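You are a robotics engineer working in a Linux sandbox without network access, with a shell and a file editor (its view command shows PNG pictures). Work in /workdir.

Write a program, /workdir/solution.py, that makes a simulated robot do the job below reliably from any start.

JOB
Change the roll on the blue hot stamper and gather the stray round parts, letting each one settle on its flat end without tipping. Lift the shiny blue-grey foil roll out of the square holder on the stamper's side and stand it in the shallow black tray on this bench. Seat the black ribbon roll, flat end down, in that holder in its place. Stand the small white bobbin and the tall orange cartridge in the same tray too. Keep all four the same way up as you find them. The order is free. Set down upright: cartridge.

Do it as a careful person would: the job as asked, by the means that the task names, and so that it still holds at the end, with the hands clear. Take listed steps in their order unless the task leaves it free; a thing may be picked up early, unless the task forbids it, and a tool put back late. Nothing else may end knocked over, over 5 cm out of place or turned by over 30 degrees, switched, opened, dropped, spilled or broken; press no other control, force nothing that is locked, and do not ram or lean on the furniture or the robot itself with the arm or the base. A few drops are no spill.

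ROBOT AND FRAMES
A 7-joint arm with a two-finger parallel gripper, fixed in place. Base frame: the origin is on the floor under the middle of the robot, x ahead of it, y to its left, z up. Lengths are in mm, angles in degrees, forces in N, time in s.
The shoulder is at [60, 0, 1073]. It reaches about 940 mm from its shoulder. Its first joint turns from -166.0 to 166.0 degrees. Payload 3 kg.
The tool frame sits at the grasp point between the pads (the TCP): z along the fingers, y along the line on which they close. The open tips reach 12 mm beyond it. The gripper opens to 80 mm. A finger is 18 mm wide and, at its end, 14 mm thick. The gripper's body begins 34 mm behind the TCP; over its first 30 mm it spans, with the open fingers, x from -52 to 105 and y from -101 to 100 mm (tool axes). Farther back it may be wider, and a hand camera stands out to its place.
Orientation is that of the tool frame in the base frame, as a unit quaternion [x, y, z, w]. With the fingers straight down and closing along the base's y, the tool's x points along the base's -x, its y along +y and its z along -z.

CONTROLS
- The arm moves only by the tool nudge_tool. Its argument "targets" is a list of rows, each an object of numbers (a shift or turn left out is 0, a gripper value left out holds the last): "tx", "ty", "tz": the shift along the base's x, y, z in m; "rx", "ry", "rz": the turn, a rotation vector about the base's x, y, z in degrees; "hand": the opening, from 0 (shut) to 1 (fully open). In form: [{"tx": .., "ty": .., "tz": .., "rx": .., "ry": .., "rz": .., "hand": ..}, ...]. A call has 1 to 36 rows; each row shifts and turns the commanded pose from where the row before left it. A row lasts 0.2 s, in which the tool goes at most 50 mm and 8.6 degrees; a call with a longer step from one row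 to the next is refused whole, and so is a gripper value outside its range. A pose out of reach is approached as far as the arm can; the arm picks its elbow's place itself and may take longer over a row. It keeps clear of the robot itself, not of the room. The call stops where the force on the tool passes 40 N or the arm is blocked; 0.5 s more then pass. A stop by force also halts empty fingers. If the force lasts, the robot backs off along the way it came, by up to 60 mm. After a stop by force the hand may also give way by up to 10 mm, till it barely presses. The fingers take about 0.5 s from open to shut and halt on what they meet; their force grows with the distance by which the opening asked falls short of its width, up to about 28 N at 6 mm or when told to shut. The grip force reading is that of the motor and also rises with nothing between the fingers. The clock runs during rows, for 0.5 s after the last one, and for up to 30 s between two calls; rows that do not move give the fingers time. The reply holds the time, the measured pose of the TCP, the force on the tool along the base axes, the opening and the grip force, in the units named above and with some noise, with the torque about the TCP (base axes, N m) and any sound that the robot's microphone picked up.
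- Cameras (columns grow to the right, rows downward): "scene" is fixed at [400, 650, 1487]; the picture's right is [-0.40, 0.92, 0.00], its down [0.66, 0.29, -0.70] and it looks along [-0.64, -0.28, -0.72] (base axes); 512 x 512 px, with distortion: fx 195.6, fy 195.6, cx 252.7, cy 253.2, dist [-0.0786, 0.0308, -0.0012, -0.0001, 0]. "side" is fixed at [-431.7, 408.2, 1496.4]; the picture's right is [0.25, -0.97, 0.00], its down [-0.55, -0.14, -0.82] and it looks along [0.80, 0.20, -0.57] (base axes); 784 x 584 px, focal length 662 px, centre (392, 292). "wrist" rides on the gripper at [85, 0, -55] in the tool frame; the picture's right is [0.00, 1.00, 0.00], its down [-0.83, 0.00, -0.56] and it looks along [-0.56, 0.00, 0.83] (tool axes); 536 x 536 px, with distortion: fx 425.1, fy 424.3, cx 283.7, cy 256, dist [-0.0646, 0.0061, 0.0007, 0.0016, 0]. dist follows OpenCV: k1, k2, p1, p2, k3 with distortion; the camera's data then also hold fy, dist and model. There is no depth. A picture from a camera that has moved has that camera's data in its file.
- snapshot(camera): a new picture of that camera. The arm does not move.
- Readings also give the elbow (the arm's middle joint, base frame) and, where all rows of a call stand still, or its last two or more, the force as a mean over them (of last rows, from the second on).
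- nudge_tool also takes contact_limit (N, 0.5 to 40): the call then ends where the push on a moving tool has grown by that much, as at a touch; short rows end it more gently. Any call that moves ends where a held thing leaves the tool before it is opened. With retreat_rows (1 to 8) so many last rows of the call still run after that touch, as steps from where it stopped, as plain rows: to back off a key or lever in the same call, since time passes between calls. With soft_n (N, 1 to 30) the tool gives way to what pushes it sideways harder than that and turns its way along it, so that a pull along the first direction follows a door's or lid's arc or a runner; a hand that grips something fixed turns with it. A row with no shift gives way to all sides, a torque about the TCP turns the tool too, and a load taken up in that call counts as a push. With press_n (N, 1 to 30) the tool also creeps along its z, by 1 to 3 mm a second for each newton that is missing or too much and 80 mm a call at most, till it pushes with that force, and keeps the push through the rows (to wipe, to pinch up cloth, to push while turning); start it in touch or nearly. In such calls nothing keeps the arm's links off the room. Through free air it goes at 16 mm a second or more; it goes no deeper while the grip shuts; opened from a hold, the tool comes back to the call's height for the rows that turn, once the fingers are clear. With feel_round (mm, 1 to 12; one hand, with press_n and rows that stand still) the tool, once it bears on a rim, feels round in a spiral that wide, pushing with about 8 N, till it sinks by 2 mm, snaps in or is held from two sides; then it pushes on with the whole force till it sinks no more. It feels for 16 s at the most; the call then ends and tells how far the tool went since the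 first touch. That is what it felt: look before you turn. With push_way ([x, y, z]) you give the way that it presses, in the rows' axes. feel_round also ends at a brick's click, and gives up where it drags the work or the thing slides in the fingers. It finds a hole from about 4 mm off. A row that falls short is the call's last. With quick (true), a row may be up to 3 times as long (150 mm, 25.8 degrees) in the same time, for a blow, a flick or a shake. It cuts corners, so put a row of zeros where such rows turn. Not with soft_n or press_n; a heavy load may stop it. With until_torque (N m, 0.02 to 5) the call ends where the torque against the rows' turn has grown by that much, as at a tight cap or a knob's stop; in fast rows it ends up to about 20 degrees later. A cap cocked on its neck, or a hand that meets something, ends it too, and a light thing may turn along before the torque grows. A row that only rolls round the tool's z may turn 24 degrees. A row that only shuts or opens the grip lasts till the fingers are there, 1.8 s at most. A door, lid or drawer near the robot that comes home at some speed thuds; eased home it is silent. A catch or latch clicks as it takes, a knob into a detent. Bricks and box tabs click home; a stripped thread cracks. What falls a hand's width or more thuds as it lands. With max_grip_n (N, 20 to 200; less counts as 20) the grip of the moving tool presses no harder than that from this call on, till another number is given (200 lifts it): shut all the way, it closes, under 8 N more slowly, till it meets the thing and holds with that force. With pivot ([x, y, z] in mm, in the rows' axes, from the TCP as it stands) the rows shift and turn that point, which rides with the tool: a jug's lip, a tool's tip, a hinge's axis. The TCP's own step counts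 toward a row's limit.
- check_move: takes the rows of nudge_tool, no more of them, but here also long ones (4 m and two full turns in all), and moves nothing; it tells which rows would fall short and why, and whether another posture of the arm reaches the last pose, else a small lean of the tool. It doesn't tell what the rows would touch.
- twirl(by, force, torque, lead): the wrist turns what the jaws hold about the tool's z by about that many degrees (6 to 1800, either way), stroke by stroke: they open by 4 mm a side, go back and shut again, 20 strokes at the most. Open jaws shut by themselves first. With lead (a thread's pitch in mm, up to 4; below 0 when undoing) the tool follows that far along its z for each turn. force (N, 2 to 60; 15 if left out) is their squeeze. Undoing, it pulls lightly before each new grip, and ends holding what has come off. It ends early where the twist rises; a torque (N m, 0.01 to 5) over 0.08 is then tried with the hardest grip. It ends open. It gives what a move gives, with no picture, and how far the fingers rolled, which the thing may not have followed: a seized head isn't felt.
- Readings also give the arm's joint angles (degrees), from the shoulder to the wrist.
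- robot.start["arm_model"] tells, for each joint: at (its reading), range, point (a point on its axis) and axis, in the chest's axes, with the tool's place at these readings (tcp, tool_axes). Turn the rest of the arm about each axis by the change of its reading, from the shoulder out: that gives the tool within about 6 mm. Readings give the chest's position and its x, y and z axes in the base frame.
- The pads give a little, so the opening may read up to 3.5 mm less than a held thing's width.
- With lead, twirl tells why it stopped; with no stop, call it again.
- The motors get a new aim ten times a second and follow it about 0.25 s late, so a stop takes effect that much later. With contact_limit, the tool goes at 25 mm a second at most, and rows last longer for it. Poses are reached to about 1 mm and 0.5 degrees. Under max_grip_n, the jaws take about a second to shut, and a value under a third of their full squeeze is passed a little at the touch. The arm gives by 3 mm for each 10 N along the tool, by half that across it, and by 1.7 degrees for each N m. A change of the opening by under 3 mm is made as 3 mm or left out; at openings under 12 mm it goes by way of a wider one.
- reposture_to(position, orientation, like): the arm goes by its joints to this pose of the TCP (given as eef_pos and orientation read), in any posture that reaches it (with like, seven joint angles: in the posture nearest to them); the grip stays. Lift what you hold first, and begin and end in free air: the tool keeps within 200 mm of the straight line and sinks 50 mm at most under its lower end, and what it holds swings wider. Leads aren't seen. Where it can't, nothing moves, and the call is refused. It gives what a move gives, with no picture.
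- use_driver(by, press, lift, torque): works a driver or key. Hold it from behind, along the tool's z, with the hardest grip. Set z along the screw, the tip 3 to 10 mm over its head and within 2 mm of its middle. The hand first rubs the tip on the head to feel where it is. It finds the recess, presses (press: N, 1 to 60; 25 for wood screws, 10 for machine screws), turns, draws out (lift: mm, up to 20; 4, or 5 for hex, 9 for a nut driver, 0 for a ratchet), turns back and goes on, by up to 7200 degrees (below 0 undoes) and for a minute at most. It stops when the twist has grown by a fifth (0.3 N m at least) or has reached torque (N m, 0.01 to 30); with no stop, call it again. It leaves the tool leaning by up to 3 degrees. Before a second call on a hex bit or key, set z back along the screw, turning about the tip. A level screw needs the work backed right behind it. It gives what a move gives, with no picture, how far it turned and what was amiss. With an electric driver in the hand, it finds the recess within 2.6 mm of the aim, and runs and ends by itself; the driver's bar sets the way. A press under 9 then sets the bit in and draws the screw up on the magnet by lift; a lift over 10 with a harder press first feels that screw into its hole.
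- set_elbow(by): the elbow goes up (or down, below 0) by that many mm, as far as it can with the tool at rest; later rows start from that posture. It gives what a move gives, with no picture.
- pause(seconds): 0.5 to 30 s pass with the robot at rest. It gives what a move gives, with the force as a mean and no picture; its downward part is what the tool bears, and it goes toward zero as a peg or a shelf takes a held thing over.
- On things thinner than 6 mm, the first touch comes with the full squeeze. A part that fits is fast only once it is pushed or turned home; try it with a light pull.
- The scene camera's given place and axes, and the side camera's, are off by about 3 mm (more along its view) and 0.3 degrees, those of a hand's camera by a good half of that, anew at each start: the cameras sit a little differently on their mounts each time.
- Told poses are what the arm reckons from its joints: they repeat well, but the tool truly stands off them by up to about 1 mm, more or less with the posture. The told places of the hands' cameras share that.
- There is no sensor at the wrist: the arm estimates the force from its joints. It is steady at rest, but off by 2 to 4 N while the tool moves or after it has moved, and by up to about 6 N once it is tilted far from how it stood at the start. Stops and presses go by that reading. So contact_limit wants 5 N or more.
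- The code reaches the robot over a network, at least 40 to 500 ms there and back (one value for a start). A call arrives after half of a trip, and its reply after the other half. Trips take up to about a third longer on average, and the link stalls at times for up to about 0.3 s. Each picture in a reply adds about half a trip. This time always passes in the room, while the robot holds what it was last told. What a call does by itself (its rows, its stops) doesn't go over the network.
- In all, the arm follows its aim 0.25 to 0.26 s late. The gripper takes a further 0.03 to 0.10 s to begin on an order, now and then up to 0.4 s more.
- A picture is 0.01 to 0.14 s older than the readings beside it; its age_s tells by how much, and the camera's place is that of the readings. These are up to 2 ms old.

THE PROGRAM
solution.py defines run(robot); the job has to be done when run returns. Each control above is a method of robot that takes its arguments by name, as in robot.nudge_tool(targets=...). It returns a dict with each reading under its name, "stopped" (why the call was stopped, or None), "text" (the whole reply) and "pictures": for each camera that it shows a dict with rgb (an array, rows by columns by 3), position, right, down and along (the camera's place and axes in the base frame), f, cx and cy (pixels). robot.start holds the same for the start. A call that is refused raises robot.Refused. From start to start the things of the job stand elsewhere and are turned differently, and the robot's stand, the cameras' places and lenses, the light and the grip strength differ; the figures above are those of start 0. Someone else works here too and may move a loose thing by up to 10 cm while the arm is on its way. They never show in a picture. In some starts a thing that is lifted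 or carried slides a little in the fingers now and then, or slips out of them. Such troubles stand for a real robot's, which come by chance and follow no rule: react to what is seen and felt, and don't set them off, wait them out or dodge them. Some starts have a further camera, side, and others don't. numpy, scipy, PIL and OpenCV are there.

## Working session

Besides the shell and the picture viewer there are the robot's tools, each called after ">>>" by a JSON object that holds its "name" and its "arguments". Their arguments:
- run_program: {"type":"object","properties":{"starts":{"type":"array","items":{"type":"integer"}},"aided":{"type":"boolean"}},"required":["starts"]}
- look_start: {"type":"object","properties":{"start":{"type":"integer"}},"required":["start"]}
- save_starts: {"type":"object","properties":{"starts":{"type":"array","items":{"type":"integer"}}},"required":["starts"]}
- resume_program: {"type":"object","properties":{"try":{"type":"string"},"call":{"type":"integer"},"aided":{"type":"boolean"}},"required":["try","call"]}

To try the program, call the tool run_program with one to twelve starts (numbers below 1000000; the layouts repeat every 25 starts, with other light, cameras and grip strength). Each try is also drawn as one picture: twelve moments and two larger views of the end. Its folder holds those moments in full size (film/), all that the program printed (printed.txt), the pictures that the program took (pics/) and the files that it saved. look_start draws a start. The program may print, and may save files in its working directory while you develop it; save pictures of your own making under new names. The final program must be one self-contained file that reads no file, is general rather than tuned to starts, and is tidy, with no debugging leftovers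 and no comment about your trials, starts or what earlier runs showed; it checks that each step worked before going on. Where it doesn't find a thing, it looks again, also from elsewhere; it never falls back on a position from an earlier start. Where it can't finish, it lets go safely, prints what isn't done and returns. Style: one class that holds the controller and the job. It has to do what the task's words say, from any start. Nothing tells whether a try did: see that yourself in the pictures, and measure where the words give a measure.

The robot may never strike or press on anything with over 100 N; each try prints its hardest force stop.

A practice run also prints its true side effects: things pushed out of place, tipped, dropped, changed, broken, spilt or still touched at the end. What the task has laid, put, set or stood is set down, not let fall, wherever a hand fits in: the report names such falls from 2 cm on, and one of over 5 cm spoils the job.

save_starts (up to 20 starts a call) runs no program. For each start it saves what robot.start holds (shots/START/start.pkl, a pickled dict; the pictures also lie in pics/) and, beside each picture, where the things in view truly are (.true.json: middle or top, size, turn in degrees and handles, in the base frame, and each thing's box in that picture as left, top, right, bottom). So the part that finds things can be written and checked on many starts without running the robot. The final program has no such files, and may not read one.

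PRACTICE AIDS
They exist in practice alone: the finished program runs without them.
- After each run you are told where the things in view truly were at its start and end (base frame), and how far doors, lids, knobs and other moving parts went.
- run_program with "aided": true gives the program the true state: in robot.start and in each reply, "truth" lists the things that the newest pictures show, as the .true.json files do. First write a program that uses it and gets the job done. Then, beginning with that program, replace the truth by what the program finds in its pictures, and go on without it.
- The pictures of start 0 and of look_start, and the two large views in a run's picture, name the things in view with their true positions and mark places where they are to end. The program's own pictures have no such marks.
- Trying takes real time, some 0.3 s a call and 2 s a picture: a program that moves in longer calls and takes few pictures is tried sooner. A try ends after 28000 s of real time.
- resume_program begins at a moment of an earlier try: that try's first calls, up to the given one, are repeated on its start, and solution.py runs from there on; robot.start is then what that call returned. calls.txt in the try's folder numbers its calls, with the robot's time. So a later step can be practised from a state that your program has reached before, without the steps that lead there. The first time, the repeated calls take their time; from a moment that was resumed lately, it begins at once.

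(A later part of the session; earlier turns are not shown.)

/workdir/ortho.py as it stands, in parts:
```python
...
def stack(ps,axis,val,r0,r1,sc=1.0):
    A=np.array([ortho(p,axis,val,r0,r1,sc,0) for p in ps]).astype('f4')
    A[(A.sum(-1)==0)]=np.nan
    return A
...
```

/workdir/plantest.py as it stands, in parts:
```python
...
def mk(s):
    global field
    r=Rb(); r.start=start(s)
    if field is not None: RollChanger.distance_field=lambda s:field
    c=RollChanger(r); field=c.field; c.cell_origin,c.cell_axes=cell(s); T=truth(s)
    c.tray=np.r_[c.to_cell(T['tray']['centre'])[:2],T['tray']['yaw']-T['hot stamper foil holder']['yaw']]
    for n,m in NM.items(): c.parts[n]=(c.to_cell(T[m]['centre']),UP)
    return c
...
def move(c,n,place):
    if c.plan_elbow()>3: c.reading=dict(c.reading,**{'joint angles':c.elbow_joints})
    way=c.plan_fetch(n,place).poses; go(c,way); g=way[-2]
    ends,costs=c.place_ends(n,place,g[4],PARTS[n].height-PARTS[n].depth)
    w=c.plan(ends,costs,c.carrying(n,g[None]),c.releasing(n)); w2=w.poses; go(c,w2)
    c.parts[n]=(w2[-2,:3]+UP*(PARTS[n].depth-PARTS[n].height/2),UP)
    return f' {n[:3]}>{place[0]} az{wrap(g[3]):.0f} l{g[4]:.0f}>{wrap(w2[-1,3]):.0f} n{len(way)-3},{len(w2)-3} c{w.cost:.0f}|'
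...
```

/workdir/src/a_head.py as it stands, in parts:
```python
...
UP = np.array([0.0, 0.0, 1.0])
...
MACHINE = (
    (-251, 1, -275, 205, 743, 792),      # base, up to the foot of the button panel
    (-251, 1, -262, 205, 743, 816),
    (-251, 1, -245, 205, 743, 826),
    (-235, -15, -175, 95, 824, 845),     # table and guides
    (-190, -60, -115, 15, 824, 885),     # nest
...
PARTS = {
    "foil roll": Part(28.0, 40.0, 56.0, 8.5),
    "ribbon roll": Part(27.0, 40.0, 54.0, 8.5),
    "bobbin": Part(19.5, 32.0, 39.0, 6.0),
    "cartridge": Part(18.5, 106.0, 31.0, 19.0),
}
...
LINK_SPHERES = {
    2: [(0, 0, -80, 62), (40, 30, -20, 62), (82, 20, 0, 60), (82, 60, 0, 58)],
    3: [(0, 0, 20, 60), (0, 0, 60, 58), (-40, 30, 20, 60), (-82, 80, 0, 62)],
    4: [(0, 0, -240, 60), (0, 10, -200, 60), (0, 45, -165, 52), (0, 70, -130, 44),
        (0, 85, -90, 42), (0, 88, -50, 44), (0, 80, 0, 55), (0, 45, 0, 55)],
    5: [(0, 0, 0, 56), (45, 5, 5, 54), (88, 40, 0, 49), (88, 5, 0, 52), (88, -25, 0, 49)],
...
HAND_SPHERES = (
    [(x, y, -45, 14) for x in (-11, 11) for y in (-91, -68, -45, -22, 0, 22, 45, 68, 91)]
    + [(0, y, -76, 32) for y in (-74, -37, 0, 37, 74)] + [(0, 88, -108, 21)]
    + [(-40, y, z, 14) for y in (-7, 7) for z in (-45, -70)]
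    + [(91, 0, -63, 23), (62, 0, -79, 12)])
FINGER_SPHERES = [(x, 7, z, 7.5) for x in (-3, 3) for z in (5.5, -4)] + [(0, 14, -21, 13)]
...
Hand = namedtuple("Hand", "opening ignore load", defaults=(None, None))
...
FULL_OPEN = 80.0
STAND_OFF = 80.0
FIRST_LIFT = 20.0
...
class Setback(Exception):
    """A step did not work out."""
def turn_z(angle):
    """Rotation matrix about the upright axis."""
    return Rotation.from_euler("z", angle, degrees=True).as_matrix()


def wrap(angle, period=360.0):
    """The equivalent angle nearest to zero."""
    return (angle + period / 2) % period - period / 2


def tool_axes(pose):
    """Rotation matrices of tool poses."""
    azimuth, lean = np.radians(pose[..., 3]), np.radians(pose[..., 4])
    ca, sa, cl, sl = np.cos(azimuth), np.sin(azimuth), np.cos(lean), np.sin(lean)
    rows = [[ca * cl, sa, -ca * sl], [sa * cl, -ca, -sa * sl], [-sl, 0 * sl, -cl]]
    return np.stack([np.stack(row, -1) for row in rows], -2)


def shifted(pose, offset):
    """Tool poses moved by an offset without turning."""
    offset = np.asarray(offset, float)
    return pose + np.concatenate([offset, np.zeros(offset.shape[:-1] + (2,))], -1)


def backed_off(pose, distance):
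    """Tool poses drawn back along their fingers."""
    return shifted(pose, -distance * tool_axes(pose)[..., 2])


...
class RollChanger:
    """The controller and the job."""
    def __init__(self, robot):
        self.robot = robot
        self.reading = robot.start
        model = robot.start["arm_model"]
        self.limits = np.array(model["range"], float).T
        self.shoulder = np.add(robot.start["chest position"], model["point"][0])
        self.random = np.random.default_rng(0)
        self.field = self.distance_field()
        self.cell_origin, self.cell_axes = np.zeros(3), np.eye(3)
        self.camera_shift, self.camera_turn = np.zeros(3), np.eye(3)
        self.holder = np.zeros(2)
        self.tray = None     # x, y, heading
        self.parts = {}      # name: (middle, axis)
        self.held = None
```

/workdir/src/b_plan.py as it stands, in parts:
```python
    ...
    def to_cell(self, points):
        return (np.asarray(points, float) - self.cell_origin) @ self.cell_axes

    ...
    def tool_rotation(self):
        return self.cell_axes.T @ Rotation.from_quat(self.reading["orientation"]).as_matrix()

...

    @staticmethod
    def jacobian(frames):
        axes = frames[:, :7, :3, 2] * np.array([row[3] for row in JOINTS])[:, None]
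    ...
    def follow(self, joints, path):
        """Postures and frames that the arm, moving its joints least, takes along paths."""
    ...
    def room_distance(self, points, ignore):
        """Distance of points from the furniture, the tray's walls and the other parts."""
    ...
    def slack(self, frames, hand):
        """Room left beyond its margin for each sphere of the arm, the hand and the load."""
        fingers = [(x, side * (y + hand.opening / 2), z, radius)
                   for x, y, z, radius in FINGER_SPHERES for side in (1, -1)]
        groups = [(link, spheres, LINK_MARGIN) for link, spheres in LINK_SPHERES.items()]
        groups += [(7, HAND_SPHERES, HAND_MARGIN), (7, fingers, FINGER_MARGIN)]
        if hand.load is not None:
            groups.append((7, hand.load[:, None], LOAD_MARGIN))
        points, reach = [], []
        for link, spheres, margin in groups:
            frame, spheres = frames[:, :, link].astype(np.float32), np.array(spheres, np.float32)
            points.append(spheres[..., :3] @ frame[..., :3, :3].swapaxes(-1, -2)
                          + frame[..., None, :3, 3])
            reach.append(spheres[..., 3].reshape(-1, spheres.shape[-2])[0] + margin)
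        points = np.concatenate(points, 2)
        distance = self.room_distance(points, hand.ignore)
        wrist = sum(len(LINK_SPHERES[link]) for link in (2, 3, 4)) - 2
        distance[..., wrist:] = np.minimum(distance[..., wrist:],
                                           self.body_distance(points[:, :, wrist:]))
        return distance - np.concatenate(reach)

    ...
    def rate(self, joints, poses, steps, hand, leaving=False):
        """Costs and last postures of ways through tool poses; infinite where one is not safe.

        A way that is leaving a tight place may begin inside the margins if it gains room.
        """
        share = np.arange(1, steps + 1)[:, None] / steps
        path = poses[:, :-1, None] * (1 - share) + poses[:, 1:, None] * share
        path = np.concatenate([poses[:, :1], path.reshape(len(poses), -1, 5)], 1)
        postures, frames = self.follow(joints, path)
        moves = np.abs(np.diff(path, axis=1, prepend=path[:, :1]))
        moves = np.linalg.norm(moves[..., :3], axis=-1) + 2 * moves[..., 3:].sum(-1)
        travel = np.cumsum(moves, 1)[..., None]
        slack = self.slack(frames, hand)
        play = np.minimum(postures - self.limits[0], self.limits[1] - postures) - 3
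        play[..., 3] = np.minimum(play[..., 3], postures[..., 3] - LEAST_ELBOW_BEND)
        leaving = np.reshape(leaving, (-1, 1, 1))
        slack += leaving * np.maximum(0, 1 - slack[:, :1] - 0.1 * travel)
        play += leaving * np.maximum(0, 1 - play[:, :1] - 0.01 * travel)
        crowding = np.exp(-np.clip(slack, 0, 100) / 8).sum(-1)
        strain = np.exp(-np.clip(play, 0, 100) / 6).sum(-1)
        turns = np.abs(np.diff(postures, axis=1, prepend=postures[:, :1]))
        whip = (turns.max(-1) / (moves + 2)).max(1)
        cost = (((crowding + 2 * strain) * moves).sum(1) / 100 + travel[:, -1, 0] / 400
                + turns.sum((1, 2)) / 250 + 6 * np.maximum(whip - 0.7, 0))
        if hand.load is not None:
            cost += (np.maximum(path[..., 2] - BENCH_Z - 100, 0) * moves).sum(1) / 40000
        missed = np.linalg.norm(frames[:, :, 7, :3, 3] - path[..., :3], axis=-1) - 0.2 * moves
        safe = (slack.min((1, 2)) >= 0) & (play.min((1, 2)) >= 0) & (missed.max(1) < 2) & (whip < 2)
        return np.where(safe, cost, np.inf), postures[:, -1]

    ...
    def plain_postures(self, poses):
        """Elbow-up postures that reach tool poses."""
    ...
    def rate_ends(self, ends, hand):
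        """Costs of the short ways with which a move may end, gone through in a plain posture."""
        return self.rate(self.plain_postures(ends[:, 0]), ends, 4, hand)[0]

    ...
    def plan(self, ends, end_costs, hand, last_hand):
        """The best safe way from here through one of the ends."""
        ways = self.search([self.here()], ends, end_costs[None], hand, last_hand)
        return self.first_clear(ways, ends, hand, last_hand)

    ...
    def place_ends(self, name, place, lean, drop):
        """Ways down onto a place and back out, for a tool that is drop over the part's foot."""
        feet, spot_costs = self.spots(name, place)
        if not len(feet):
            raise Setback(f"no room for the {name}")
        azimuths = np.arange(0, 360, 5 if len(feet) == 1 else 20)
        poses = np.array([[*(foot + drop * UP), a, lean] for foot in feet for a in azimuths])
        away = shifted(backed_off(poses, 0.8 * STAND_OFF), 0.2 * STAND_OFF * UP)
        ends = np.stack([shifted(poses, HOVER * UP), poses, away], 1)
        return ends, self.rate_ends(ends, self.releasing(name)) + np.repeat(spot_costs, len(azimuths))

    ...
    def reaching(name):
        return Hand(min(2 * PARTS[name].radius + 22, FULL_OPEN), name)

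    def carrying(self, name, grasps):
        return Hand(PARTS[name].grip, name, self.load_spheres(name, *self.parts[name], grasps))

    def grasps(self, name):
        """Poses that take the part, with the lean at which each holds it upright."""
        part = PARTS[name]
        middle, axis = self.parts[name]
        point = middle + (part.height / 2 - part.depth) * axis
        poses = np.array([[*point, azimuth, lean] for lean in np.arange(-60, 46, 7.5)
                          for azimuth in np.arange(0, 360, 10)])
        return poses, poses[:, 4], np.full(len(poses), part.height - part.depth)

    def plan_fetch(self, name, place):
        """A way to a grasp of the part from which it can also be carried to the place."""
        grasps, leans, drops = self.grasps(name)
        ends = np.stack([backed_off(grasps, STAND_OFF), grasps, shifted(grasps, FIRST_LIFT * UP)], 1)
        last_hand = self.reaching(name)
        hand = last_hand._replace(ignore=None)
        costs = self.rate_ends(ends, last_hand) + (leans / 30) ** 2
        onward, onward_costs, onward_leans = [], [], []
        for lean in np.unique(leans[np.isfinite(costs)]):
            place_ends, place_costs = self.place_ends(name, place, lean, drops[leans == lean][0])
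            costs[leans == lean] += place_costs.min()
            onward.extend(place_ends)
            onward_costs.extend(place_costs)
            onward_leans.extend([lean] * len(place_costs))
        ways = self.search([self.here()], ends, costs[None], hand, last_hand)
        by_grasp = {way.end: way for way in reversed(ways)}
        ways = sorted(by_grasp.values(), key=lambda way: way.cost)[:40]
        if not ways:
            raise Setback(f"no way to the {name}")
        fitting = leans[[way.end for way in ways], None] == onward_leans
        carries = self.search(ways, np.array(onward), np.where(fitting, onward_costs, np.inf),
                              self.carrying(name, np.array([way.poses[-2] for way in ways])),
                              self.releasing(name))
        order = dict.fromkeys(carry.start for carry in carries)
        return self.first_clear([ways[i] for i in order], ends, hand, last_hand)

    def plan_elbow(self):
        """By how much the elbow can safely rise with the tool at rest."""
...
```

```bash
cd /workdir; cat util.py; cat ortho.py; cat mont.py; cat explore_base.py; cat plantest.py; cat why.py
```

```text
import pickle,json,glob,os
import numpy as np
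def truth(s):
    T={}
    for f in glob.glob(f'shots/{s}/pics/*.true.json'):
        for t in json.load(open(f))['things']: T[t['name']]=t
    return T
def start(s): return pickle.load(open(f'shots/{s}/start.pkl','rb'))
def rz(a):
    a=np.radians(a); return np.array([[np.cos(a),-np.sin(a),0],[np.sin(a),np.cos(a),0],[0,0,1]])
import cv2
def cell(s):
    h=truth(s).get('hot stamper foil holder')
    return np.array([h['top'][0],h['top'][1],0.]),rz(h['yaw'])
def toS(pic,o,R):
    p=dict(pic); p['position']=R.T@(np.array(pic['position'],float)-o)
    for k in ('right','down','along'): p[k]=R.T@np.array(pic[k],float)
    return p
def proj(p,X):
    X=np.asarray(X,float)-p['position']
    z=X@p['along']; zz=np.where(np.abs(z)<1e-6,1e-6,z); x=X@p['right']/zz; y=X@p['down']/zz
    k=p.get('dist'); 
    if k is not None:
        r2=x*x+y*y; g=1+k[0]*r2+k[1]*r2*r2+k[4]*r2**3
        x,y=x*g+2*k[2]*x*y+k[3]*(r2+2*x*x), y*g+k[2]*(r2+2*y*y)+2*k[3]*x*y
        z=np.where(r2>3.5,-1,z)
    return np.stack([p['f']*x+p['cx'],p.get('fy',p['f'])*y+p['cy']],-1),z
def ray(p,uv):
    uv=np.asarray(uv,float).reshape(-1,1,2)
    K=np.array([[p['f'],0,p['cx']],[0,p.get('fy',p['f']),p['cy']],[0,0,1]])
    d=np.array(p['dist'],float) if p.get('dist') is not None else np.zeros(5)
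    n=cv2.undistortPointsIter(uv,K,d,None,None,(3,40,1e-7)).reshape(-1,2)
    v=n[:,:1]*p['right']+n[:,1:]*p['down']+p['along']
    return v/np.linalg.norm(v,axis=1,keepdims=True)
def picS(s,c):
    return toS(start(s)['pictures'][c],*cell(s))
def hit(p,uv,axis,val):
    v=ray(p,uv); t=(val-p['position'][axis])/v[:,axis]
    return p['position']+v*t[:,None]
def tri(obs):
    A=np.zeros((3,3));b=np.zeros(3)
    for p,uv in obs:
        v=ray(p,uv)[0];M=np.eye(3)-np.outer(v,v);A+=M;b+=M@p['position']
    return np.linalg.solve(A,b)
def runlog(r):
    o,R,log=pickle.load(open(f'runs/{r}/log.pkl','rb'))
    return o,R,[(c,toS(p,o,R),x.get('at')) for t,x in log if t=='snap' for c,p in x['pictures'].items()]
from util import *
def ortho(p,axis,val,r0,r1,sc=1.0,grid=50):
    ax=[a for a in range(3) if a!=axis]
    u=np.arange(r0[0],r0[1],1/sc); v=np.arange(r1[1],r1[0],-1/sc)
    U,V=np.meshgrid(u,v); X=np.zeros(U.shape+(3,)); X[...,axis]=val; X[...,ax[0]]=U; X[...,ax[1]]=V
    uv,z=proj(p,X); uv[z<=0]=-10
    im=cv2.remap(p['rgb'],uv[...,0].astype('f4'),uv[...,1].astype('f4'),cv2.INTER_CUBIC)
    if grid:
        ov=im.copy()
        for g in range(int(np.ceil(r0[0]/grid))*grid,r0[1],grid):
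            x=int((g-r0[0])*sc); cv2.line(ov,(x,0),(x,im.shape[0]),(255,255,0),1); cv2.putText(im,str(g),(x+2,10),0,.35,(255,0,0),1);cv2.putText(ov,str(g),(x+2,10),0,.35,(255,0,0),1)
        for g in range(int(np.ceil(r1[0]/grid))*grid,r1[1],grid):
            y=int((r1[1]-g)*sc); cv2.line(ov,(0,y),(im.shape[1],y),(255,255,0),1); cv2.putText(im,str(g),(2,y-2),0,.35,(255,0,0),1);cv2.putText(ov,str(g),(2,y-2),0,.35,(255,0,0),1)
        im=cv2.addWeighted(im,.7,ov,.3,0)
    return im
def save(im,f='/tmp/m.png'): cv2.imwrite(f,np.ascontiguousarray(im[...,::-1]))
import functools
@functools.lru_cache(None)
def allpics():
    out=[]
    for s in range(40):
        d=start(s)['pictures']; o,R=cell(s)
        for c in d: out.append((s,c,toS(d[c],o,R)))
    return out
def stack(ps,axis,val,r0,r1,sc=1.0):
    A=np.array([ortho(p,axis,val,r0,r1,sc,0) for p in ps]).astype('f4')
    A[(A.sum(-1)==0)]=np.nan
    return A
def grid(im,r0,r1,sc,g0=50):
    im=np.ascontiguousarray(im); ov=im.copy()
    for g in range(int(np.ceil(r0[0]/g0))*g0,r0[1],g0):
        x=int((g-r0[0])*sc); cv2.line(ov,(x,0),(x,im.shape[0]),(255,255,0),1)
        for k in (im,ov): cv2.putText(k,str(g),(x+2,10),0,.35,(255,0,0),1)
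    for g in range(int(np.ceil(r1[0]/g0))*g0,r1[1],g0):
        y=int((r1[1]-g)*sc); cv2.line(ov,(0,y),(im.shape[1],y),(255,255,0),1)
        for k in (im,ov): cv2.putText(k,str(g),(2,y-2),0,.35,(255,0,0),1)
    return cv2.addWeighted(im,.72,ov,.28,0)
def med(ps,axis,val,r0,r1,sc=1.0,g=50):
    import warnings
    with warnings.catch_warnings():
        warnings.simplefilter('ignore')
        m=np.nan_to_num(np.nanmedian(stack(ps,axis,val,r0,r1,sc),0)).astype('u1')
    return grid(m,r0,r1,sc,g) if g else m
def med(ps,axis,val,r0,r1,sc=1.0,g=50):
    A=np.array([ortho(p,axis,val,r0,r1,sc,0) for p in ps])
    out=np.zeros(A.shape[1:],'u1')
    for i in range(A.shape[1]):
        a=A[:,i]; ok=a.any(-1); n=ok.sum(0)
        s=np.sort(a,0); idx=np.minimum(len(ps)-1,len(ps)-n+n//2)
        out[i]=s[idx,np.arange(a.shape[1])]
    return grid(out,r0,r1,sc,g) if g else out
def big(p,k):
    p=dict(p); p['rgb']=cv2.resize(p['rgb'],None,fx=k,fy=k,interpolation=cv2.INTER_CUBIC)
    for n in ('f','fy'):
        if n in p: p[n]*=k
    for n in ('cx','cy'): p[n]=(p[n]+.5)*k-.5
    return p
import sys,cv2,numpy as np
def mont(files,cols,h=None,out='/tmp/m.png'):
    ims=[cv2.imread(f) if isinstance(f,str) else f for f in files]
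    h=h or max(i.shape[0] for i in ims)
    ims=[cv2.resize(i,(int(i.shape[1]*h/i.shape[0]),h),interpolation=cv2.INTER_AREA if h<i.shape[0] else cv2.INTER_CUBIC) for i in ims]
    w=max(i.shape[1] for i in ims)
    ims=[np.pad(i,((0,0),(0,w-i.shape[1]),(0,0))) for i in ims]
    while len(ims)%cols: ims.append(ims[0]*0)
    cv2.imwrite(out,np.vstack([np.hstack(ims[i:i+cols]) for i in range(0,len(ims),cols)]))
if __name__=='__main__': mont(sys.argv[3:],int(sys.argv[1]),int(sys.argv[2]))
import numpy as np, pickle
from scipy.spatial.transform import Rotation as Rot
def rz(a):
    a=np.radians(a); return np.array([[np.cos(a),-np.sin(a),0],[np.sin(a),np.cos(a),0],[0,0,1]])
def tool(camaz,lean):
    # camera side points along azimuth camaz; positive lean tips the hand's back toward that side
    D=np.array([[1,0,0],[0,-1,0],[0,0,-1.]])
    return rz(camaz)@Rot.from_euler('y',lean,degrees=True).as_matrix()@D
class X:
    def __init__(s,robot):
        s.r=robot; s.last=robot.start; s.log=[]
        h=[t for t in robot.start['truth'] if t['name']=='hot stamper foil holder'][0]
        s.o=np.array([h['top'][0],h['top'][1],0.]); s.R=rz(h['yaw'])
    def note(s,tag,r):
        s.last=r; s.log.append((tag,r))
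        print(tag,'t',r['time_s'],'S',(s.R.T@(np.array(r['eef_pos'])-s.o)).round(1),'q',r['joint angles'],'F',r['force'],'w',r['grip_width'],r['grasp_force'],r['stopped'],list(r.get('pictures',{})))
        return r
    def go(s,p,R,step=40,hand=None,**k):
        p=s.R@np.array(p,float)+s.o; R=s.R@R
        d=p-s.last['eef_pos']; w=Rot.from_matrix(R@Rot.from_quat(s.last['orientation']).as_matrix().T).as_rotvec(degrees=True)
        n=int(max(1,np.ceil(np.linalg.norm(d)/step),np.ceil(np.linalg.norm(w)/7)))
        row=dict(zip(['tx','ty','tz','rx','ry','rz'],map(float,list(d/n/1000)+list(w/n))))
        if hand is not None: row['hand']=hand
        return s.note('go',s.r.nudge_tool(targets=[row]*n,**k))
    def snap(s,c='wrist'):
        r=s.r.snapshot(camera=c); r['at']=s.last; s.log.append(('snap',r)); return r
    def done(s): pickle.dump((s.o,s.R,s.log),open('log.pkl','wb'))
import sys,time
from util import *
src=open('src/a_head.py').read()+open('src/b_plan.py').read()
exec(compile(src,'sol','exec'))
np.set_printoptions(suppress=True,precision=0,linewidth=170)
class Rb: pass
NM={'foil roll':'foil roll','ribbon roll':'ribbon roll','bobbin':'bobbin','cartridge':'glue cartridge'}
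field=None
def mk(s):
    global field
    r=Rb(); r.start=start(s)
    if field is not None: RollChanger.distance_field=lambda s:field
    c=RollChanger(r); field=c.field; c.cell_origin,c.cell_axes=cell(s); T=truth(s)
    c.tray=np.r_[c.to_cell(T['tray']['centre'])[:2],T['tray']['yaw']-T['hot stamper foil holder']['yaw']]
    for n,m in NM.items(): c.parts[n]=(c.to_cell(T[m]['centre']),UP)
    return c
def go(c,way):
    path=np.concatenate([np.linspace(a,b,30)[1:] for a,b in zip(way,way[1:])])
    q,F=c.follow(c.joints()[None],path[None]); F=F[0,-1,7]
    c.reading=dict(c.reading,**{'joint angles':q[0,-1],'eef_pos':c.cell_axes@F[:3,3]+c.cell_origin,'orientation':Rotation.from_matrix(c.cell_axes@F[:3,:3]).as_quat()})

def move(c,n,place):
    if c.plan_elbow()>3: c.reading=dict(c.reading,**{'joint angles':c.elbow_joints})
    way=c.plan_fetch(n,place).poses; go(c,way); g=way[-2]
    ends,costs=c.place_ends(n,place,g[4],PARTS[n].height-PARTS[n].depth)
    w=c.plan(ends,costs,c.carrying(n,g[None]),c.releasing(n)); w2=w.poses; go(c,w2)
    c.parts[n]=(w2[-2,:3]+UP*(PARTS[n].depth-PARTS[n].height/2),UP)
    return f' {n[:3]}>{place[0]} az{wrap(g[3]):.0f} l{g[4]:.0f}>{wrap(w2[-1,3]):.0f} n{len(way)-3},{len(w2)-3} c{w.cost:.0f}|'
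if __name__=='__main__':
  for s in eval(sys.argv[1]):
    c=mk(s); t=time.time(); out=f'{s}:'
    todo=list(PARTS)
    for k in range(6):
        if not todo: break
        n=todo.pop(0)
        if n=='ribbon roll' and 'foil roll' in todo: todo.append(n); continue
        try: out+=move(c,n,'holder' if n=='ribbon roll' else 'tray')
        except Setback as e:
            out+=f' {n[:3]} FAIL {e}|'
            try: out+=move(c,n,'bench'); todo.insert(0,n)
            except Setback as e: out+=' FAIL2|'; todo.append(n)
    print(out,'LEFT' if todo else '',f'{time.time()-t:.0f}s',flush=True)
from plantest import *
def why(s,n,top=8):
    c=mk(s); g,le,dr=c.grasps(n); hand=c.reaching(n)
    ends=np.stack([backed_off(g,STAND_OFF),g,shifted(g,FIRST_LIFT*UP)],1)
    q=c.plain_postures(ends[:,0]); path=np.concatenate([np.linspace(ends[:,0],ends[:,1],6,axis=1),ends[:,2:]],1)
    Q,F=c.follow(q,path); sl=c.slack(F,hand).min(1)
    names=[f'L{k}.{i}' for k,v in LINK_SPHERES.items() for i in range(len(v))]+[f'H{x[:3]}' for x in HAND_SPHERES]+['F']*10
    play=(np.minimum(Q-c.limits[0],c.limits[1]-Q)-3).min(1)
    m=np.minimum(sl.min(1),play.min(1)); print(s,n,c.parts[n][0])
    for i in np.argsort(-m)[:top]: print('  ',g[i,3:],'%.1f'%sl[i].min(),names[sl[i].argmin()],'play %.1f'%play[i].min(),play[i].argmin()+1,Q[i,5])
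if __name__=='__main__':
    why(20,'bobbin');why(23,'ribbon roll');why(24,'ribbon roll')
```

```bash
cd /workdir; python3 - <<'E'
import re
a=open('src/a_head.py').read()
a=a.replace('''    (-251, 1, -275, 205, 743, 792),      # base, up to the foot of the button panel
    (-251, 1, -262, 205, 743, 816),
    (-251, 1, -245, 205, 743, 826),
''','''    *((-250, 0, -278 + 9.5 * i, 205, 743, 795 + 6 * i) for i in range(7)),  # base, sloping in front
    (-43, -17, -262, -232, 743, 827),    # buttons
    (-233, -207, -262, -232, 743, 827),
    (-170, -80, -258, -232, 743, 824),
''')
a=a.replace('''    + [(-40, y, z, 14) for y in (-7, 7) for z in (-45, -70)]
    + [(91, 0, -63, 23), (62, 0, -79, 12)])''','''    + [(-40, y, z, 14) for y in (-6, 6) for z in (-53, -72)]
    + [(93, y, -65, 18) for y in (-8, 8)] + [(62, 0, -79, 12)])''')
a=a.replace('''        self.held = None
''','''        self.held = None
        self.caution = 1.0   # the share of the margins that is kept
''')
open('src/a_head.py','w').write(a)
b=open('src/b_plan.py').read()
b=b.replace("[0] + margin)","[0] + self.caution * margin)")
b=b.replace("self.limits[1] - postures) - 3\n","self.limits[1] - postures)\n        play -= 5 * self.caution - 2\n")
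open('src/b_plan.py','w').write(b)
E
cat > why.py <<'E'
from plantest import *
def why(s,n,top=6,caution=0.4):
    c=mk(s); c.caution=caution; part=PARTS[n]; mid=c.parts[n][0]; hand=c.reaching(n)
    print(s,n,c.parts[n][0],c.to_cell(c.shoulder))
    for (d,t,dep) in ((80,0,0),(45,0,0),(50,35,0),(50,-35,0),(45,0,4)):
        p=mid+UP*(part.height/2-part.depth+dep)
        g=np.array([[*p,a,l] for l in np.arange(-70,56,5.) for a in np.arange(0,360,10)])
        ends=np.stack([shifted(g,-d*(tool_axes(g)@[np.sin(np.radians(t)),0,np.cos(np.radians(t))])),g,shifted(g,FIRST_LIFT*UP)],1)
        q=c.plain_postures(ends[:,0]); path=np.concatenate([np.linspace(ends[:,0],ends[:,1],6,axis=1),ends[:,2:]],1)
        Q,F=c.follow(q,path); sl=c.slack(F,hand).min(1)
        names=[f'L{k}.{i}' for k,v in LINK_SPHERES.items() for i in range(len(v))]+[f'H{x[:3]}' for x in HAND_SPHERES]+['F']*10
        play=(np.minimum(Q-c.limits[0],c.limits[1]-Q)-(5*caution-2)).min(1)
        m=np.minimum(sl.min(1),play.min(1)); print(' ',d,t,dep,(m>0).sum())
        for i in np.argsort(-m)[:top]: print('    ',g[i,3:],'%.1f'%sl[i].min(),names[sl[i].argmin()],'play %.1f'%play[i].min(),play[i].argmin()+1,Q[i,5])
if __name__=='__main__':
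    why(20,'bobbin',2);why(23,'ribbon roll',2);why(24,'ribbon roll',2)
E
OMP_NUM_THREADS=1 python3 why.py
```

```text
20 bobbin [339. -63. 759.] [ 280. -730. 1073.]
  80 0 0 10
     [  0. -35.] 6.9 F play 49.7 2 [  9.  49.  -9.  93. -40.  47. -57.]
     [  0. -30.] 6.4 H(93, -8, -65) play 50.7 2 [  7.  48.  -8.  94. -35.  44. -61.]
  45 0 0 10
     [  0. -35.] 6.9 F play 49.6 2 [  9.  49.  -9.  93. -40.  47. -57.]
     [  0. -30.] 6.4 H(93, -8, -65) play 50.7 2 [  7.  48.  -8.  94. -35.  44. -61.]
  50 35 0 10
     [  0. -35.] 6.9 F play 49.6 2 [ 10.  49. -10.  93. -39.  47. -57.]
     [  0. -30.] 6.4 H(93, -8, -65) play 50.6 2 [  8.  48.  -9.  94. -35.  44. -61.]
  50 -35 0 7
     [  0. -35.] 6.9 F play 49.7 2 [  8.  49.  -8.  93. -41.  48. -57.]
     [  0. -40.] 2.9 H(-40, 6, -53) play 48.5 2 [ 10.  50.  -9.  92. -45.  51. -53.]
  45 0 4 13
     [  0. -30.] 7.2 F play 51.2 2 [  7.  48.  -8.  95. -35.  45. -61.]
     [  0. -35.] 6.9 F play 50.2 2 [  9.  49.  -9.  93. -40.  48. -57.]
23 ribbon roll [ 471. -244.  763.] [ 580. -530. 1073.]
  80 0 0 4
     [270.   0.] 0.7 H(-40, -6, -53) play 1.0 4 [ 21.  11.   0. 170.   0.  -1.  21.]
     [290.   0.] 0.6 H(-11, -91, -45) play 1.0 4 [ 21.  11.   0. 170.   0.  -1.   1.]
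  45 0 0 17
     [ 70. -20.] 7.8 F play 7.5 4 [ -34.   17.   45.  161. -119.   24.  -35.]
     [ 70. -25.] 7.5 F play 6.9 4 [ -24.   15.   39.  162. -123.   27.  -25.]
  50 35 0 20
     [ 70. -20.] 7.8 F play 6.4 4 [ -33.   17.   44.  161. -119.   24.  -34.]
     [250.  35.] 6.9 F play 6.2 4 [  -9.   13.   32.  164. -127.   37. -194.]
  50 -35 0 18
     [ 70. -35.] 6.9 F play 6.2 4 [  -9.   13.   32.  164. -127.   37.  -14.]
     [ 80. -15.] 5.6 F play 10.5 4 [ -40.   20.   46.  160. -118.   19.  -50.]
  45 0 4 17
     [ 70. -20.] 7.8 F play 7.1 4 [ -37.   17.   48.  162. -117.   24.  -36.]
     [ 70. -25.] 7.5 F play 6.6 4 [ -26.   14.   41.  162. -122.   27.  -26.]
24 ribbon roll [ 561. -246.  763.] [ 580. -530. 1073.]
  80 0 0 1
     [290.  -5.] 2.6 H(-40, -6, -53) play 1.3 4 [  3.   9.  -2. 171. -14.   5.  -5.]
     [290. -10.] -0.7 H(-40, -6, -53) play 4.8 4 [  3.   9.  -1. 168. -12.  13.  -5.]
  45 0 0 3
     [240.  35.] 2.4 F play 2.1 4 [ -45.   14.   48.  168. -136.   40. -196.]
     [ 60. -35.] 2.4 F play 2.1 4 [ -45.   14.   48.  168. -136.   40.  -16.]
  50 35 0 3
     [240.  40.] 2.2 F play 1.5 4 [ -33.   13.   41.  170. -136.   45. -190.]
     [250.   5.] 0.6 L4.6 play 0.9 4 [  -6.   15.   -8.  160. -104.   -1.  111.]
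  50 -35 0 1
     [ 60. -40.] 2.2 F play 1.5 4 [ -33.   13.   41.  170. -136.   45.  -10.]
     [80. -5.] -0.6 L4.6 play 0.4 4 [   9.   16.  -23.  159. -109.   -6.  -74.]
  45 0 4 2
     [290.  -5.] 2.5 H(-40, -6, -53) play 1.5 4 [  3.   8.  -2. 171. -13.   6.  -6.]
     [290. -10.] 0.8 H(-40, 6, -53) play 4.6 4 [  3.   8.  -1. 168. -12.  14.  -6.]
```

```bash
cd /workdir; df -h . /tmp | tail -2; python3 - <<'E'
b=open('src/b_plan.py').read()
b=b.replace("""        ends = np.stack([backed_off(grasps, STAND_OFF), grasps, shifted(grasps, FIRST_LIFT * UP)], 1)
""","""        ends = np.stack([backed_off(grasps, self.stand_off()), grasps,
                         shifted(grasps, FIRST_LIFT * UP)], 1)
""")
b=b.replace("""        away = shifted(backed_off(poses, 0.8 * STAND_OFF), 0.2 * STAND_OFF * UP)
""","""        away = shifted(backed_off(poses, 0.8 * self.stand_off()), 0.2 * self.stand_off() * UP)
""")
b=b.replace("""    @staticmethod
    def releasing(name):""","""    def stand_off(self):
        return max(self.caution, 0.55) * STAND_OFF

    @staticmethod
    def releasing(name):""")
b=b.replace("np.arange(-60, 46, 7.5)","np.arange(-60, 46, 5)")
open('src/b_plan.py','w').write(b)
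p=open('plantest.py').read()
p=p[:p.index("        try: out+=move(c,n,'holder'")]+'''        ok=False
        for c.caution in (1.0,0.6,0.3):
            for place in ('holder' if n=='ribbon roll' else 'tray','bench'):
                try:
                    out+=f'{c.caution}'+move(c,n,place); ok=True; break
                except Setback as e: out+='x'
            if ok: break
        if not ok: todo.append(n)
        elif place=='bench': todo.insert(0,n)
    print(out,'LEFT' if todo else '',f'{time.time()-t:.0f}s',flush=True)
'''
open('plantest.py','w').write(p)
E
export OMP_NUM_THREADS=1; python3 plantest.py "[20,23,4,7]" & python3 plantest.py "[24,24,18]"; wait
```

```text
/dev/vda        252G  1.6G   80G   2% /
/dev/vda        252G  1.6G   80G   2% /
20:1.0 foi>t az-20 l40>-40 n2,2 c8|1.0 rib>h az-70 l40>-25 n2,3 c12|1.0 bob>t az0 l-30>0 n1,2 c9|1.0 car>t az-80 l25>-80 n1,2 c4|  8s
24:1.0 foi>t az-20 l40>20 n2,2 c10|xxx0.6 rib>b az-70 l-5>20 n2,2 c13|1.0 rib>h az-50 l25>-25 n1,2 c11|1.0 bob>t az-40 l5>-20 n2,2 c8|1.0 car>t az-20 l15>-20 n1,3 c5|  12s
23:1.0 foi>t az-30 l30>40 n2,2 c10|xx0.6 rib>h az-110 l30>-25 n2,3 c19|1.0 bob>t az0 l-15>0 n1,3 c8|1.0 car>t az10 l-5>20 n1,2 c4|  9s
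24:1.0 foi>t az-20 l40>20 n2,2 c10|xxx0.6 rib>b az-70 l-5>20 n2,2 c13|1.0 rib>h az-50 l25>-25 n1,2 c11|1.0 bob>t az-40 l5>-20 n2,2 c8|1.0 car>t az-20 l15>-20 n1,3 c5|  11s
4:1.0 foi>t az-20 l40>0 n2,3 c8|1.0 rib>h az-10 l-55>160 n1,2 c17|1.0 bob>t az-70 l15>-60 n2,3 c13|1.0 car>t az-10 l-15>0 n1,2 c4|  9s
18:1.0 foi>t az-30 l25>-20 n2,2 c9|1.0 rib>h az60 l-50>135 n1,3 c16|1.0 bob>t az130 l-30>100 n1,2 c11|1.0 car>t az-30 l35>-40 n2,3 c7|  8s
7:1.0 foi>t az-20 l40>-20 n2,2 c12|1.0 rib>h az-40 l45>-20 n1,2 c11|1.0 bob>t az50 l20>20 n1,3 c12|1.0 car>t az10 l15>0 n1,2 c4|  8s
```

```bash
cd /workdir; cat > src/c_move.py <<'E'

    # ------------------------------------------------------------------ motion

    def nudge(self, rows, **options):
        try:
            self.reading = self.robot.nudge_tool(targets=rows, **options)
        except self.robot.Refused as refusal:
            raise Setback(f"a move was refused: {refusal}") from refusal
        return self.reading["stopped"]

    def rows_through(self, poses):
        """Rows that lead from the measured pose through tool poses."""
        points = np.vstack([self.pose()[:3], poses[:, :3]]) @ self.cell_axes.T
        axes = self.cell_axes @ np.concatenate([self.tool_rotation()[None], tool_axes(poses)])
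        turns = Rotation.from_matrix(axes[1:] @ axes[:-1].swapaxes(1, 2)).as_rotvec(degrees=True)
        steps = np.c_[np.diff(points, axis=0) / 1000, turns]
        return [dict(zip(("tx", "ty", "tz", "rx", "ry", "rz"), step)) for step in steps.tolist()]

    def near_pose(self, like):
        """The measured pose, with its azimuth counted like that of another."""
        pose = self.pose()
        pose[3] = like[3] + wrap(pose[3] - like[3])
        return pose

    def travel(self, poses):
        """Go from the first of the poses through the others, starting and ending each leg gently."""
        step, turn = (18, 4) if self.held else (30, 6)
        for start, goal in zip(poses, poses[1:]):
            start = self.near_pose(start)
            move = goal - start
            count = 1.57 * max(np.linalg.norm(move[:3]) / step, np.hypot(*move[3:]) / turn) + 1
            pieces = int(count // 35) + 1
            share = (1 - np.cos(np.linspace(0, np.pi, int(count / pieces) + 2)[1:, None])) / 2
            for piece in range(pieces):
                stopped = self.nudge(self.rows_through(start + move * (piece + share) / pieces),
                                     contact_limit=None)
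                self.check_hold()
                if stopped:
                    raise Setback(f"the arm was stopped: {stopped}")
            miss = self.near_pose(goal) - goal
            if np.linalg.norm(miss[:3]) > 4 or np.abs(miss[3:]).max() > 3:
                raise Setback("the arm fell short")

    def creep(self, goal, step, limit):
        """Go straight to a near pose in rows of this length; tell whether a touch ended it."""
        start = self.near_pose(goal)
        count = min(int(np.linalg.norm(goal[:3] - start[:3]) / step) + 1, 36)
        return bool(self.nudge(self.rows_through(np.linspace(start, goal, count + 1)[1:]),
                               contact_limit=limit))

    def set_opening(self, width, **options):
        self.nudge([{"hand": min(width / FULL_OPEN, 1.0)}], **options)

    def check_hold(self):
        """Make sure that the part that is carried is still between the fingers."""
        if self.held and self.reading["grip_width"] < PARTS[self.held].grip - 12:
            name, self.held = self.held, None
            self.parts.pop(name, None)
            raise Setback(f"the {name} slipped out of the fingers")

    def raise_elbow(self):
        rise = self.plan_elbow()
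        if rise > 8:
            self.reading = self.robot.set_elbow(by=float(rise))
E
sed -i 's/,\n *contact_limit=None)/)/' src/c_move.py
python3 - <<'E'
s=open('/workdir/src/c_move.py').read()
s=s.replace("""(piece + share) / pieces),
                                     contact_limit=None)""","""(piece + share) / pieces))""")
open('/workdir/src/c_move.py','w').write(s)
E
cat > src/aided1.py <<'E'

    NM={'foil roll':'foil roll','ribbon roll':'ribbon roll','bobbin':'bobbin','glue cartridge':'cartridge'}
    def say(self,tag):
        r=self.reading
        print(f"{r['time_s']:.1f} {tag} {self.pose().round(1)} F{r['force']} w{r['grip_width']} g{r['grasp_force']} {r['stopped']}")
    def use(self,truth):
        for t in truth:
            if t['name'] in self.NM:
                n=self.NM[t['name']]; c=self.to_cell(t['centre'])
                if n==self.held:
                    print('   in hand',((c-self.pose()[:3])).round(1),{k:v for k,v in t.items() if k not in('name','box','centre','size')})
                else: self.parts[n]=(c,UP)
            if t['name']=='tray': self.tray=np.r_[self.to_cell(t['centre'])[:2],t['yaw']-self.yaw]
    def look(self,tag,cam='wrist'):
        r=self.robot.snapshot(camera=cam)
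        self.log.append((tag,cam,r['pictures'][cam],r.get('truth'),{k:v for k,v in self.reading.items() if k not in('truth','pictures','text')},self.held))
        self.use(r.get('truth') or [])
    def view_ends(self,target,distance):
        poses=np.array([[0,0,0,a,l] for a in range(0,360,15) for l in (-50,-42,-34,-26,-18,-10,0,15,30)],float)
        axes=tool_axes(poses); along=axes@[-0.56,0,0.83]
        eye=target-distance*along
        poses[:,:3]=eye-axes@[85,0,-55]
        line=target+(eye-target)[:,None]*np.linspace(0.15,1,12)[:,None]
        free=self.room_distance(line,None).min(1)
        ends=np.stack([poses,poses],1)
        costs=self.rate_ends(ends,Hand(80))+(np.degrees(np.arccos(-along[:,2]))/15)**2+8*np.exp(-free/20)
        return ends,costs
    def view(self,target,distance,tag):
        self.caution=1.0
        ends,costs=self.view_ends(np.array(target,float),distance)
        try: way=self.plan(ends,costs,Hand(80),Hand(80))
        except Setback: print('no view',tag); return
        self.travel(way.poses[:-1]); self.say(tag); self.look(tag)
    def move_part(self,name,goal):
        self.raise_elbow(); way=None
        for self.caution in (1.0,0.6,0.3):
            for place in (goal,'bench'):
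                try: way=self.plan_fetch(name,place); break
                except Setback: pass
            if way: break
        print(name,place,self.caution)
        self.set_opening(self.reaching(name).opening)
        was=self.parts[name][0]
        self.travel(way.poses[:-2]); self.say('pre'); self.look('pre '+name)
        if np.linalg.norm(self.parts[name][0]-was)>3: raise Setback('moved %s'%(self.parts[name][0]-was))
        g=way.poses[-2]
        self.creep(g,5,10); self.say('at'); self.look('at '+name)
        if np.linalg.norm(self.parts[name][0]-was)>3:
            self.travel(way.poses[[-2,-3]]); raise Setback('moved late %s'%(self.parts[name][0]-was))
        self.set_opening(0); self.say('shut'); self.held=name
        hand=self.carrying(name,g[None])
        self.creep(way.poses[-1],4,15); self.say('lift'); self.check_hold(); self.look('lift '+name)
        ends,costs=self.place_ends(name,place,g[4],PARTS[name].height-PARTS[name].depth)
        for self.caution in (1.0,0.6,0.3):
            try: w=self.plan(ends,costs,hand,self.releasing(name)); break
            except Setback: pass
        tray=self.tray.copy()
        self.travel(w.poses[:-2]); self.say('hover'); self.look('hover '+name)
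        if np.abs(tray-self.tray).max()>3: print('TRAY MOVED',tray,self.tray)
        t=self.creep(shifted(w.poses[-2],4*UP),4,8); self.say('near')
        if not t: self.creep(shifted(w.poses[-2],-6*UP),0.8,6); self.say('down')
        self.reading=self.robot.pause(seconds=0.5); self.say('paused'); self.look('down '+name)
        self.set_opening(self.releasing(name).opening); self.held=None; self.say('open')
        self.travel(w.poses[-2:]); self.say('away'); self.look('away '+name); print('   ',name,self.parts[name][0].round(1),w.poses[-2].round(1))
        return place==goal
    def run(self):
        np.set_printoptions(suppress=True)
        self.log=[]
        h=[t for t in self.robot.start['truth'] if t['name']=='hot stamper foil holder'][0]
        self.cell_origin=np.array([h['top'][0],h['top'][1],0.]); self.cell_axes=turn_z(h['yaw']); self.yaw=h['yaw']
        self.use(self.robot.start['truth'])
        try:
            self.view((180,-90,743),520,'overview'); self.look('overview','scene')
            self.view((460,-260,743),400,'front')
            self.view((0,0,1003),260,'holder')
            todo=list(PARTS)
            for k in range(8):
                if not todo: break
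                n=todo[0]
                try:
                    if self.move_part(n,'holder' if n=='ribbon roll' else 'tray'): todo.pop(0)
                except Setback as e:
                    print('SETBACK',e); self.say('setback'); self.look('setback')
                    if 'slipped' in str(e): break
            self.view((180,-90,743),520,'end')
        finally:
            import pickle; pickle.dump((self.cell_origin,self.cell_axes,self.log),open('log.pkl','wb'))

def run(robot):
    RollChanger(robot).run()
E
cat src/a_head.py src/b_plan.py src/c_move.py src/aided1.py > solution.py; python3 -c "import solution"
```

```text
(no output)
```

>>> {"name": "run_program", "arguments": {"starts": [0], "aided": true}}

```text
start 0: the program ran to its end; ended at 151 s after 77 calls; force stops 0; side effects: none; picture: runs/005_start0/film.png
truly, at the start (base frame, mm): foil roll middle [219.0, 827.0, 983.0], turned -45.0 degrees; tray middle [174.0, 593.0, 754.0], turned -95.0 degrees; ribbon roll middle [414.0, 303.0, 763.0], turned -157.0 degrees; hot stamper foil holder top [219.0, 827.0, 963.0], turned -45.0 degrees; bobbin middle [311.0, 325.0, 759.0], turned -163.0 degrees; glue cartridge middle [389.0, 799.0, 796.0], turned -80.0 degrees; hot stamper heat dial middle [41.0, 775.0, 1183.0], turned to 0.0 degrees (shut 0.0, open 240.0); hot stamper power switch middle [-12.0, 830.0, 1183.0], turned to 0.0 degrees (shut 0.0, open 90.0)
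truly, at the end (base frame, mm): foil roll middle [219.0, 621.0, 767.0], turned -15.0 degrees; tray middle [174.0, 593.0, 754.0], turned -95.0 degrees; ribbon roll middle [219.0, 826.0, 983.0], turned -113.0 degrees; hot stamper foil holder top [219.0, 827.0, 963.0], turned -45.0 degrees; bobbin middle [151.0, 556.0, 763.0], turned -154.0 degrees; glue cartridge middle [126.0, 638.0, 800.0], turned -80.0 degrees; hot stamper right start button middle [25.0, 675.0, 813.0], slid to -0.0 (shut 0.0, open 5.0); hot stamper hot head middle [96.0, 879.0, 1032.0], slid to -0.0 (shut 0.0, open 76.0); hot staker left start button middle [371.0, 428.0, 813.0], slid to -0.0 (shut 0.0, open 5.0); hot stamper left start button middle [-109.0, 810.0, 813.0], slid to -0.0 (shut 0.0, open 5.0); hot stamper heat dial middle [41.0, 775.0, 1183.0], turned to 0.0 degrees (shut 0.0, open 240.0); hot stamper power switch middle [-12.0, 830.0, 1183.0], turned to 0.0 degrees (shut 0.0, open 90.0)
truly, parts that move: hot stamper heat dial turns from 0 (shut) to 240 (open) degrees: 0 at the start, 0 to 0 on the way, 0 at the end; hot stamper power switch turns from 0 (shut) to 90 (open) degrees: 0 at the start, 0 to 0 on the way, 0 at the end; hot stamper hot head slides from 0 (shut) to 76 (open) mm: -0 at the start, -0 to -0 on the way, -0 at the end; hot stamper right start button slides from 0 (shut) to 5 (open) mm: -0 at the start, -0 to -0 on the way, -0 at the end; set up instruction sleeve turns from -20 (shut) to 50 (open) degrees: 0 at the start, 0 to 0 on the way, 0 at the end; hot stamper left start button slides from 0 (shut) to 5 (open) mm: -0 at the start, -0 to -0 on the way, -0 at the end; hot staker power switch turns from 0 (shut) to 90 (open) degrees: 0 at the start, 0 to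 0 on the way, 0 at the end; hot staker hot head slides from 0 (shut) to 74 (open) mm: -0 at the start, -0 to -0 on the way, -0 at the end
w61.1 g0.1 None
98.8 shut [ 419.6 -290.2  769.2  -89.9   -5.2] F[-0.5, -1.0, 0.0] w38.8 g28.5 None
100.4 lift [ 420.7 -289.8  789.7  -89.8   -4.9] F[-0.7, -1.5, -0.5] w38.8 g28.2 None
   in hand [  0.    0.6 -10.7] {'yaw': -164.0, 'tilt': 0, 'foot_top_z': [763.0, 796.0]}
108.6 hover [ 144.  -240.3  803.3  -80.1   -5.1] F[0.8, -0.3, 1.1] w38.8 g27.9 None
   in hand [ -0.5   0.6 -10.3] {'yaw': -154.0, 'tilt': 1, 'foot_top_z': [777.0, 810.0]}
110.7 near [ 144.1 -239.9  777.4  -80.1   -4.9] F[-0.3, -1.2, -0.2] w38.8 g27.9 None
113.5 down [ 144.  -240.   773.   -80.1   -5. ] F[-0.2, -1.3, 0.7] w38.8 g27.6 stopped in row 11: the force on the tool changed by as much as was asked; the commanded pose now lies on the row's line, as far along as the tool got
114.6 paused [ 143.9 -239.9  773.   -80.1   -5. ] F[-0.3, -1.0, 0.1] w38.8 g28.0 None
   in hand [ -0.4   0.2 -10. ] {'yaw': -154.0, 'tilt': 0, 'foot_top_z': [747.0, 779.0]}
115.8 open [ 143.9 -239.9  773.   -80.1   -5. ] F[-0.3, -0.9, -0.1] w50.8 g0.1 None
117.6 away [ 142.8 -235.5  852.8  -80.1   -5. ] F[0.7, -1.6, -0.9] w50.8 g0.0 None
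    bobbin [ 143.5 -239.7  763. ] [ 143.9 -240.3  773.   -80.    -5. ]
cartridge tray 1.0
124.3 pre [166.1  78.8 902.2 -40.   24.9] F[-1.2, -0.8, -0.8] w58.6 g0.0 None
128.3 at [139.9 100.7 831.1 -40.   24.9] F[-1.1, -1.5, 0.4] w58.6 g0.2 None
129.9 shut [139.9 100.8 830.9 -40.   24.9] F[-1.2, -1.4, 0.2] w37.5 g28.1 None
131.5 lift [140.5 100.3 850.2 -40.   24.9] F[-1.2, -0.9, -0.1] w37.5 g28.0 None
   in hand [ -0.5   0.1 -35.2] {'yaw': -80.0, 'tilt': 0, 'foot_top_z': [762.0, 869.0]}
141.8 hover [  69.5 -198.5  864.4  -40.    24.9] F[-0.5, -0.4, -0.4] w37.5 g27.9 None
   in hand [  0.5  -0.2 -34.4] {'yaw': -80.0, 'tilt': 0, 'foot_top_z': [776.0, 883.0]}
144.0 near [  68.3 -199.4  837.7  -40.    24.9] F[0.1, -1.9, -0.5] w37.5 g27.7 None
146.4 down [  68.4 -199.1  835.   -40.    25. ] F[-1.0, -1.8, 1.1] w37.5 g27.6 stopped in row 10: the force on the tool changed by as much as was asked; the commanded pose now lies on the row's line, as far along as the tool got
147.5 paused [  68.4 -199.1  835.   -40.    25. ] F[-1.1, -1.7, 0.5] w37.5 g28.1 None
   in hand [  0.1   0.4 -35. ] {'yaw': -80.0, 'tilt': 0, 'foot_top_z': [747.0, 853.0]}
148.7 open [  68.4 -199.   835.1  -40.    25. ] F[-1.0, -1.5, 0.4] w49.3 g0.1 None
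150.5 away [  90.  -216.6  908.1  -40.    25. ] F[-0.6, -1.4, 0.3] w49.3 g0.1 None
    cartridge [  67.9 -199.4  800. ] [  68.9 -198.7  834.   -40.    25. ]
no view end
```

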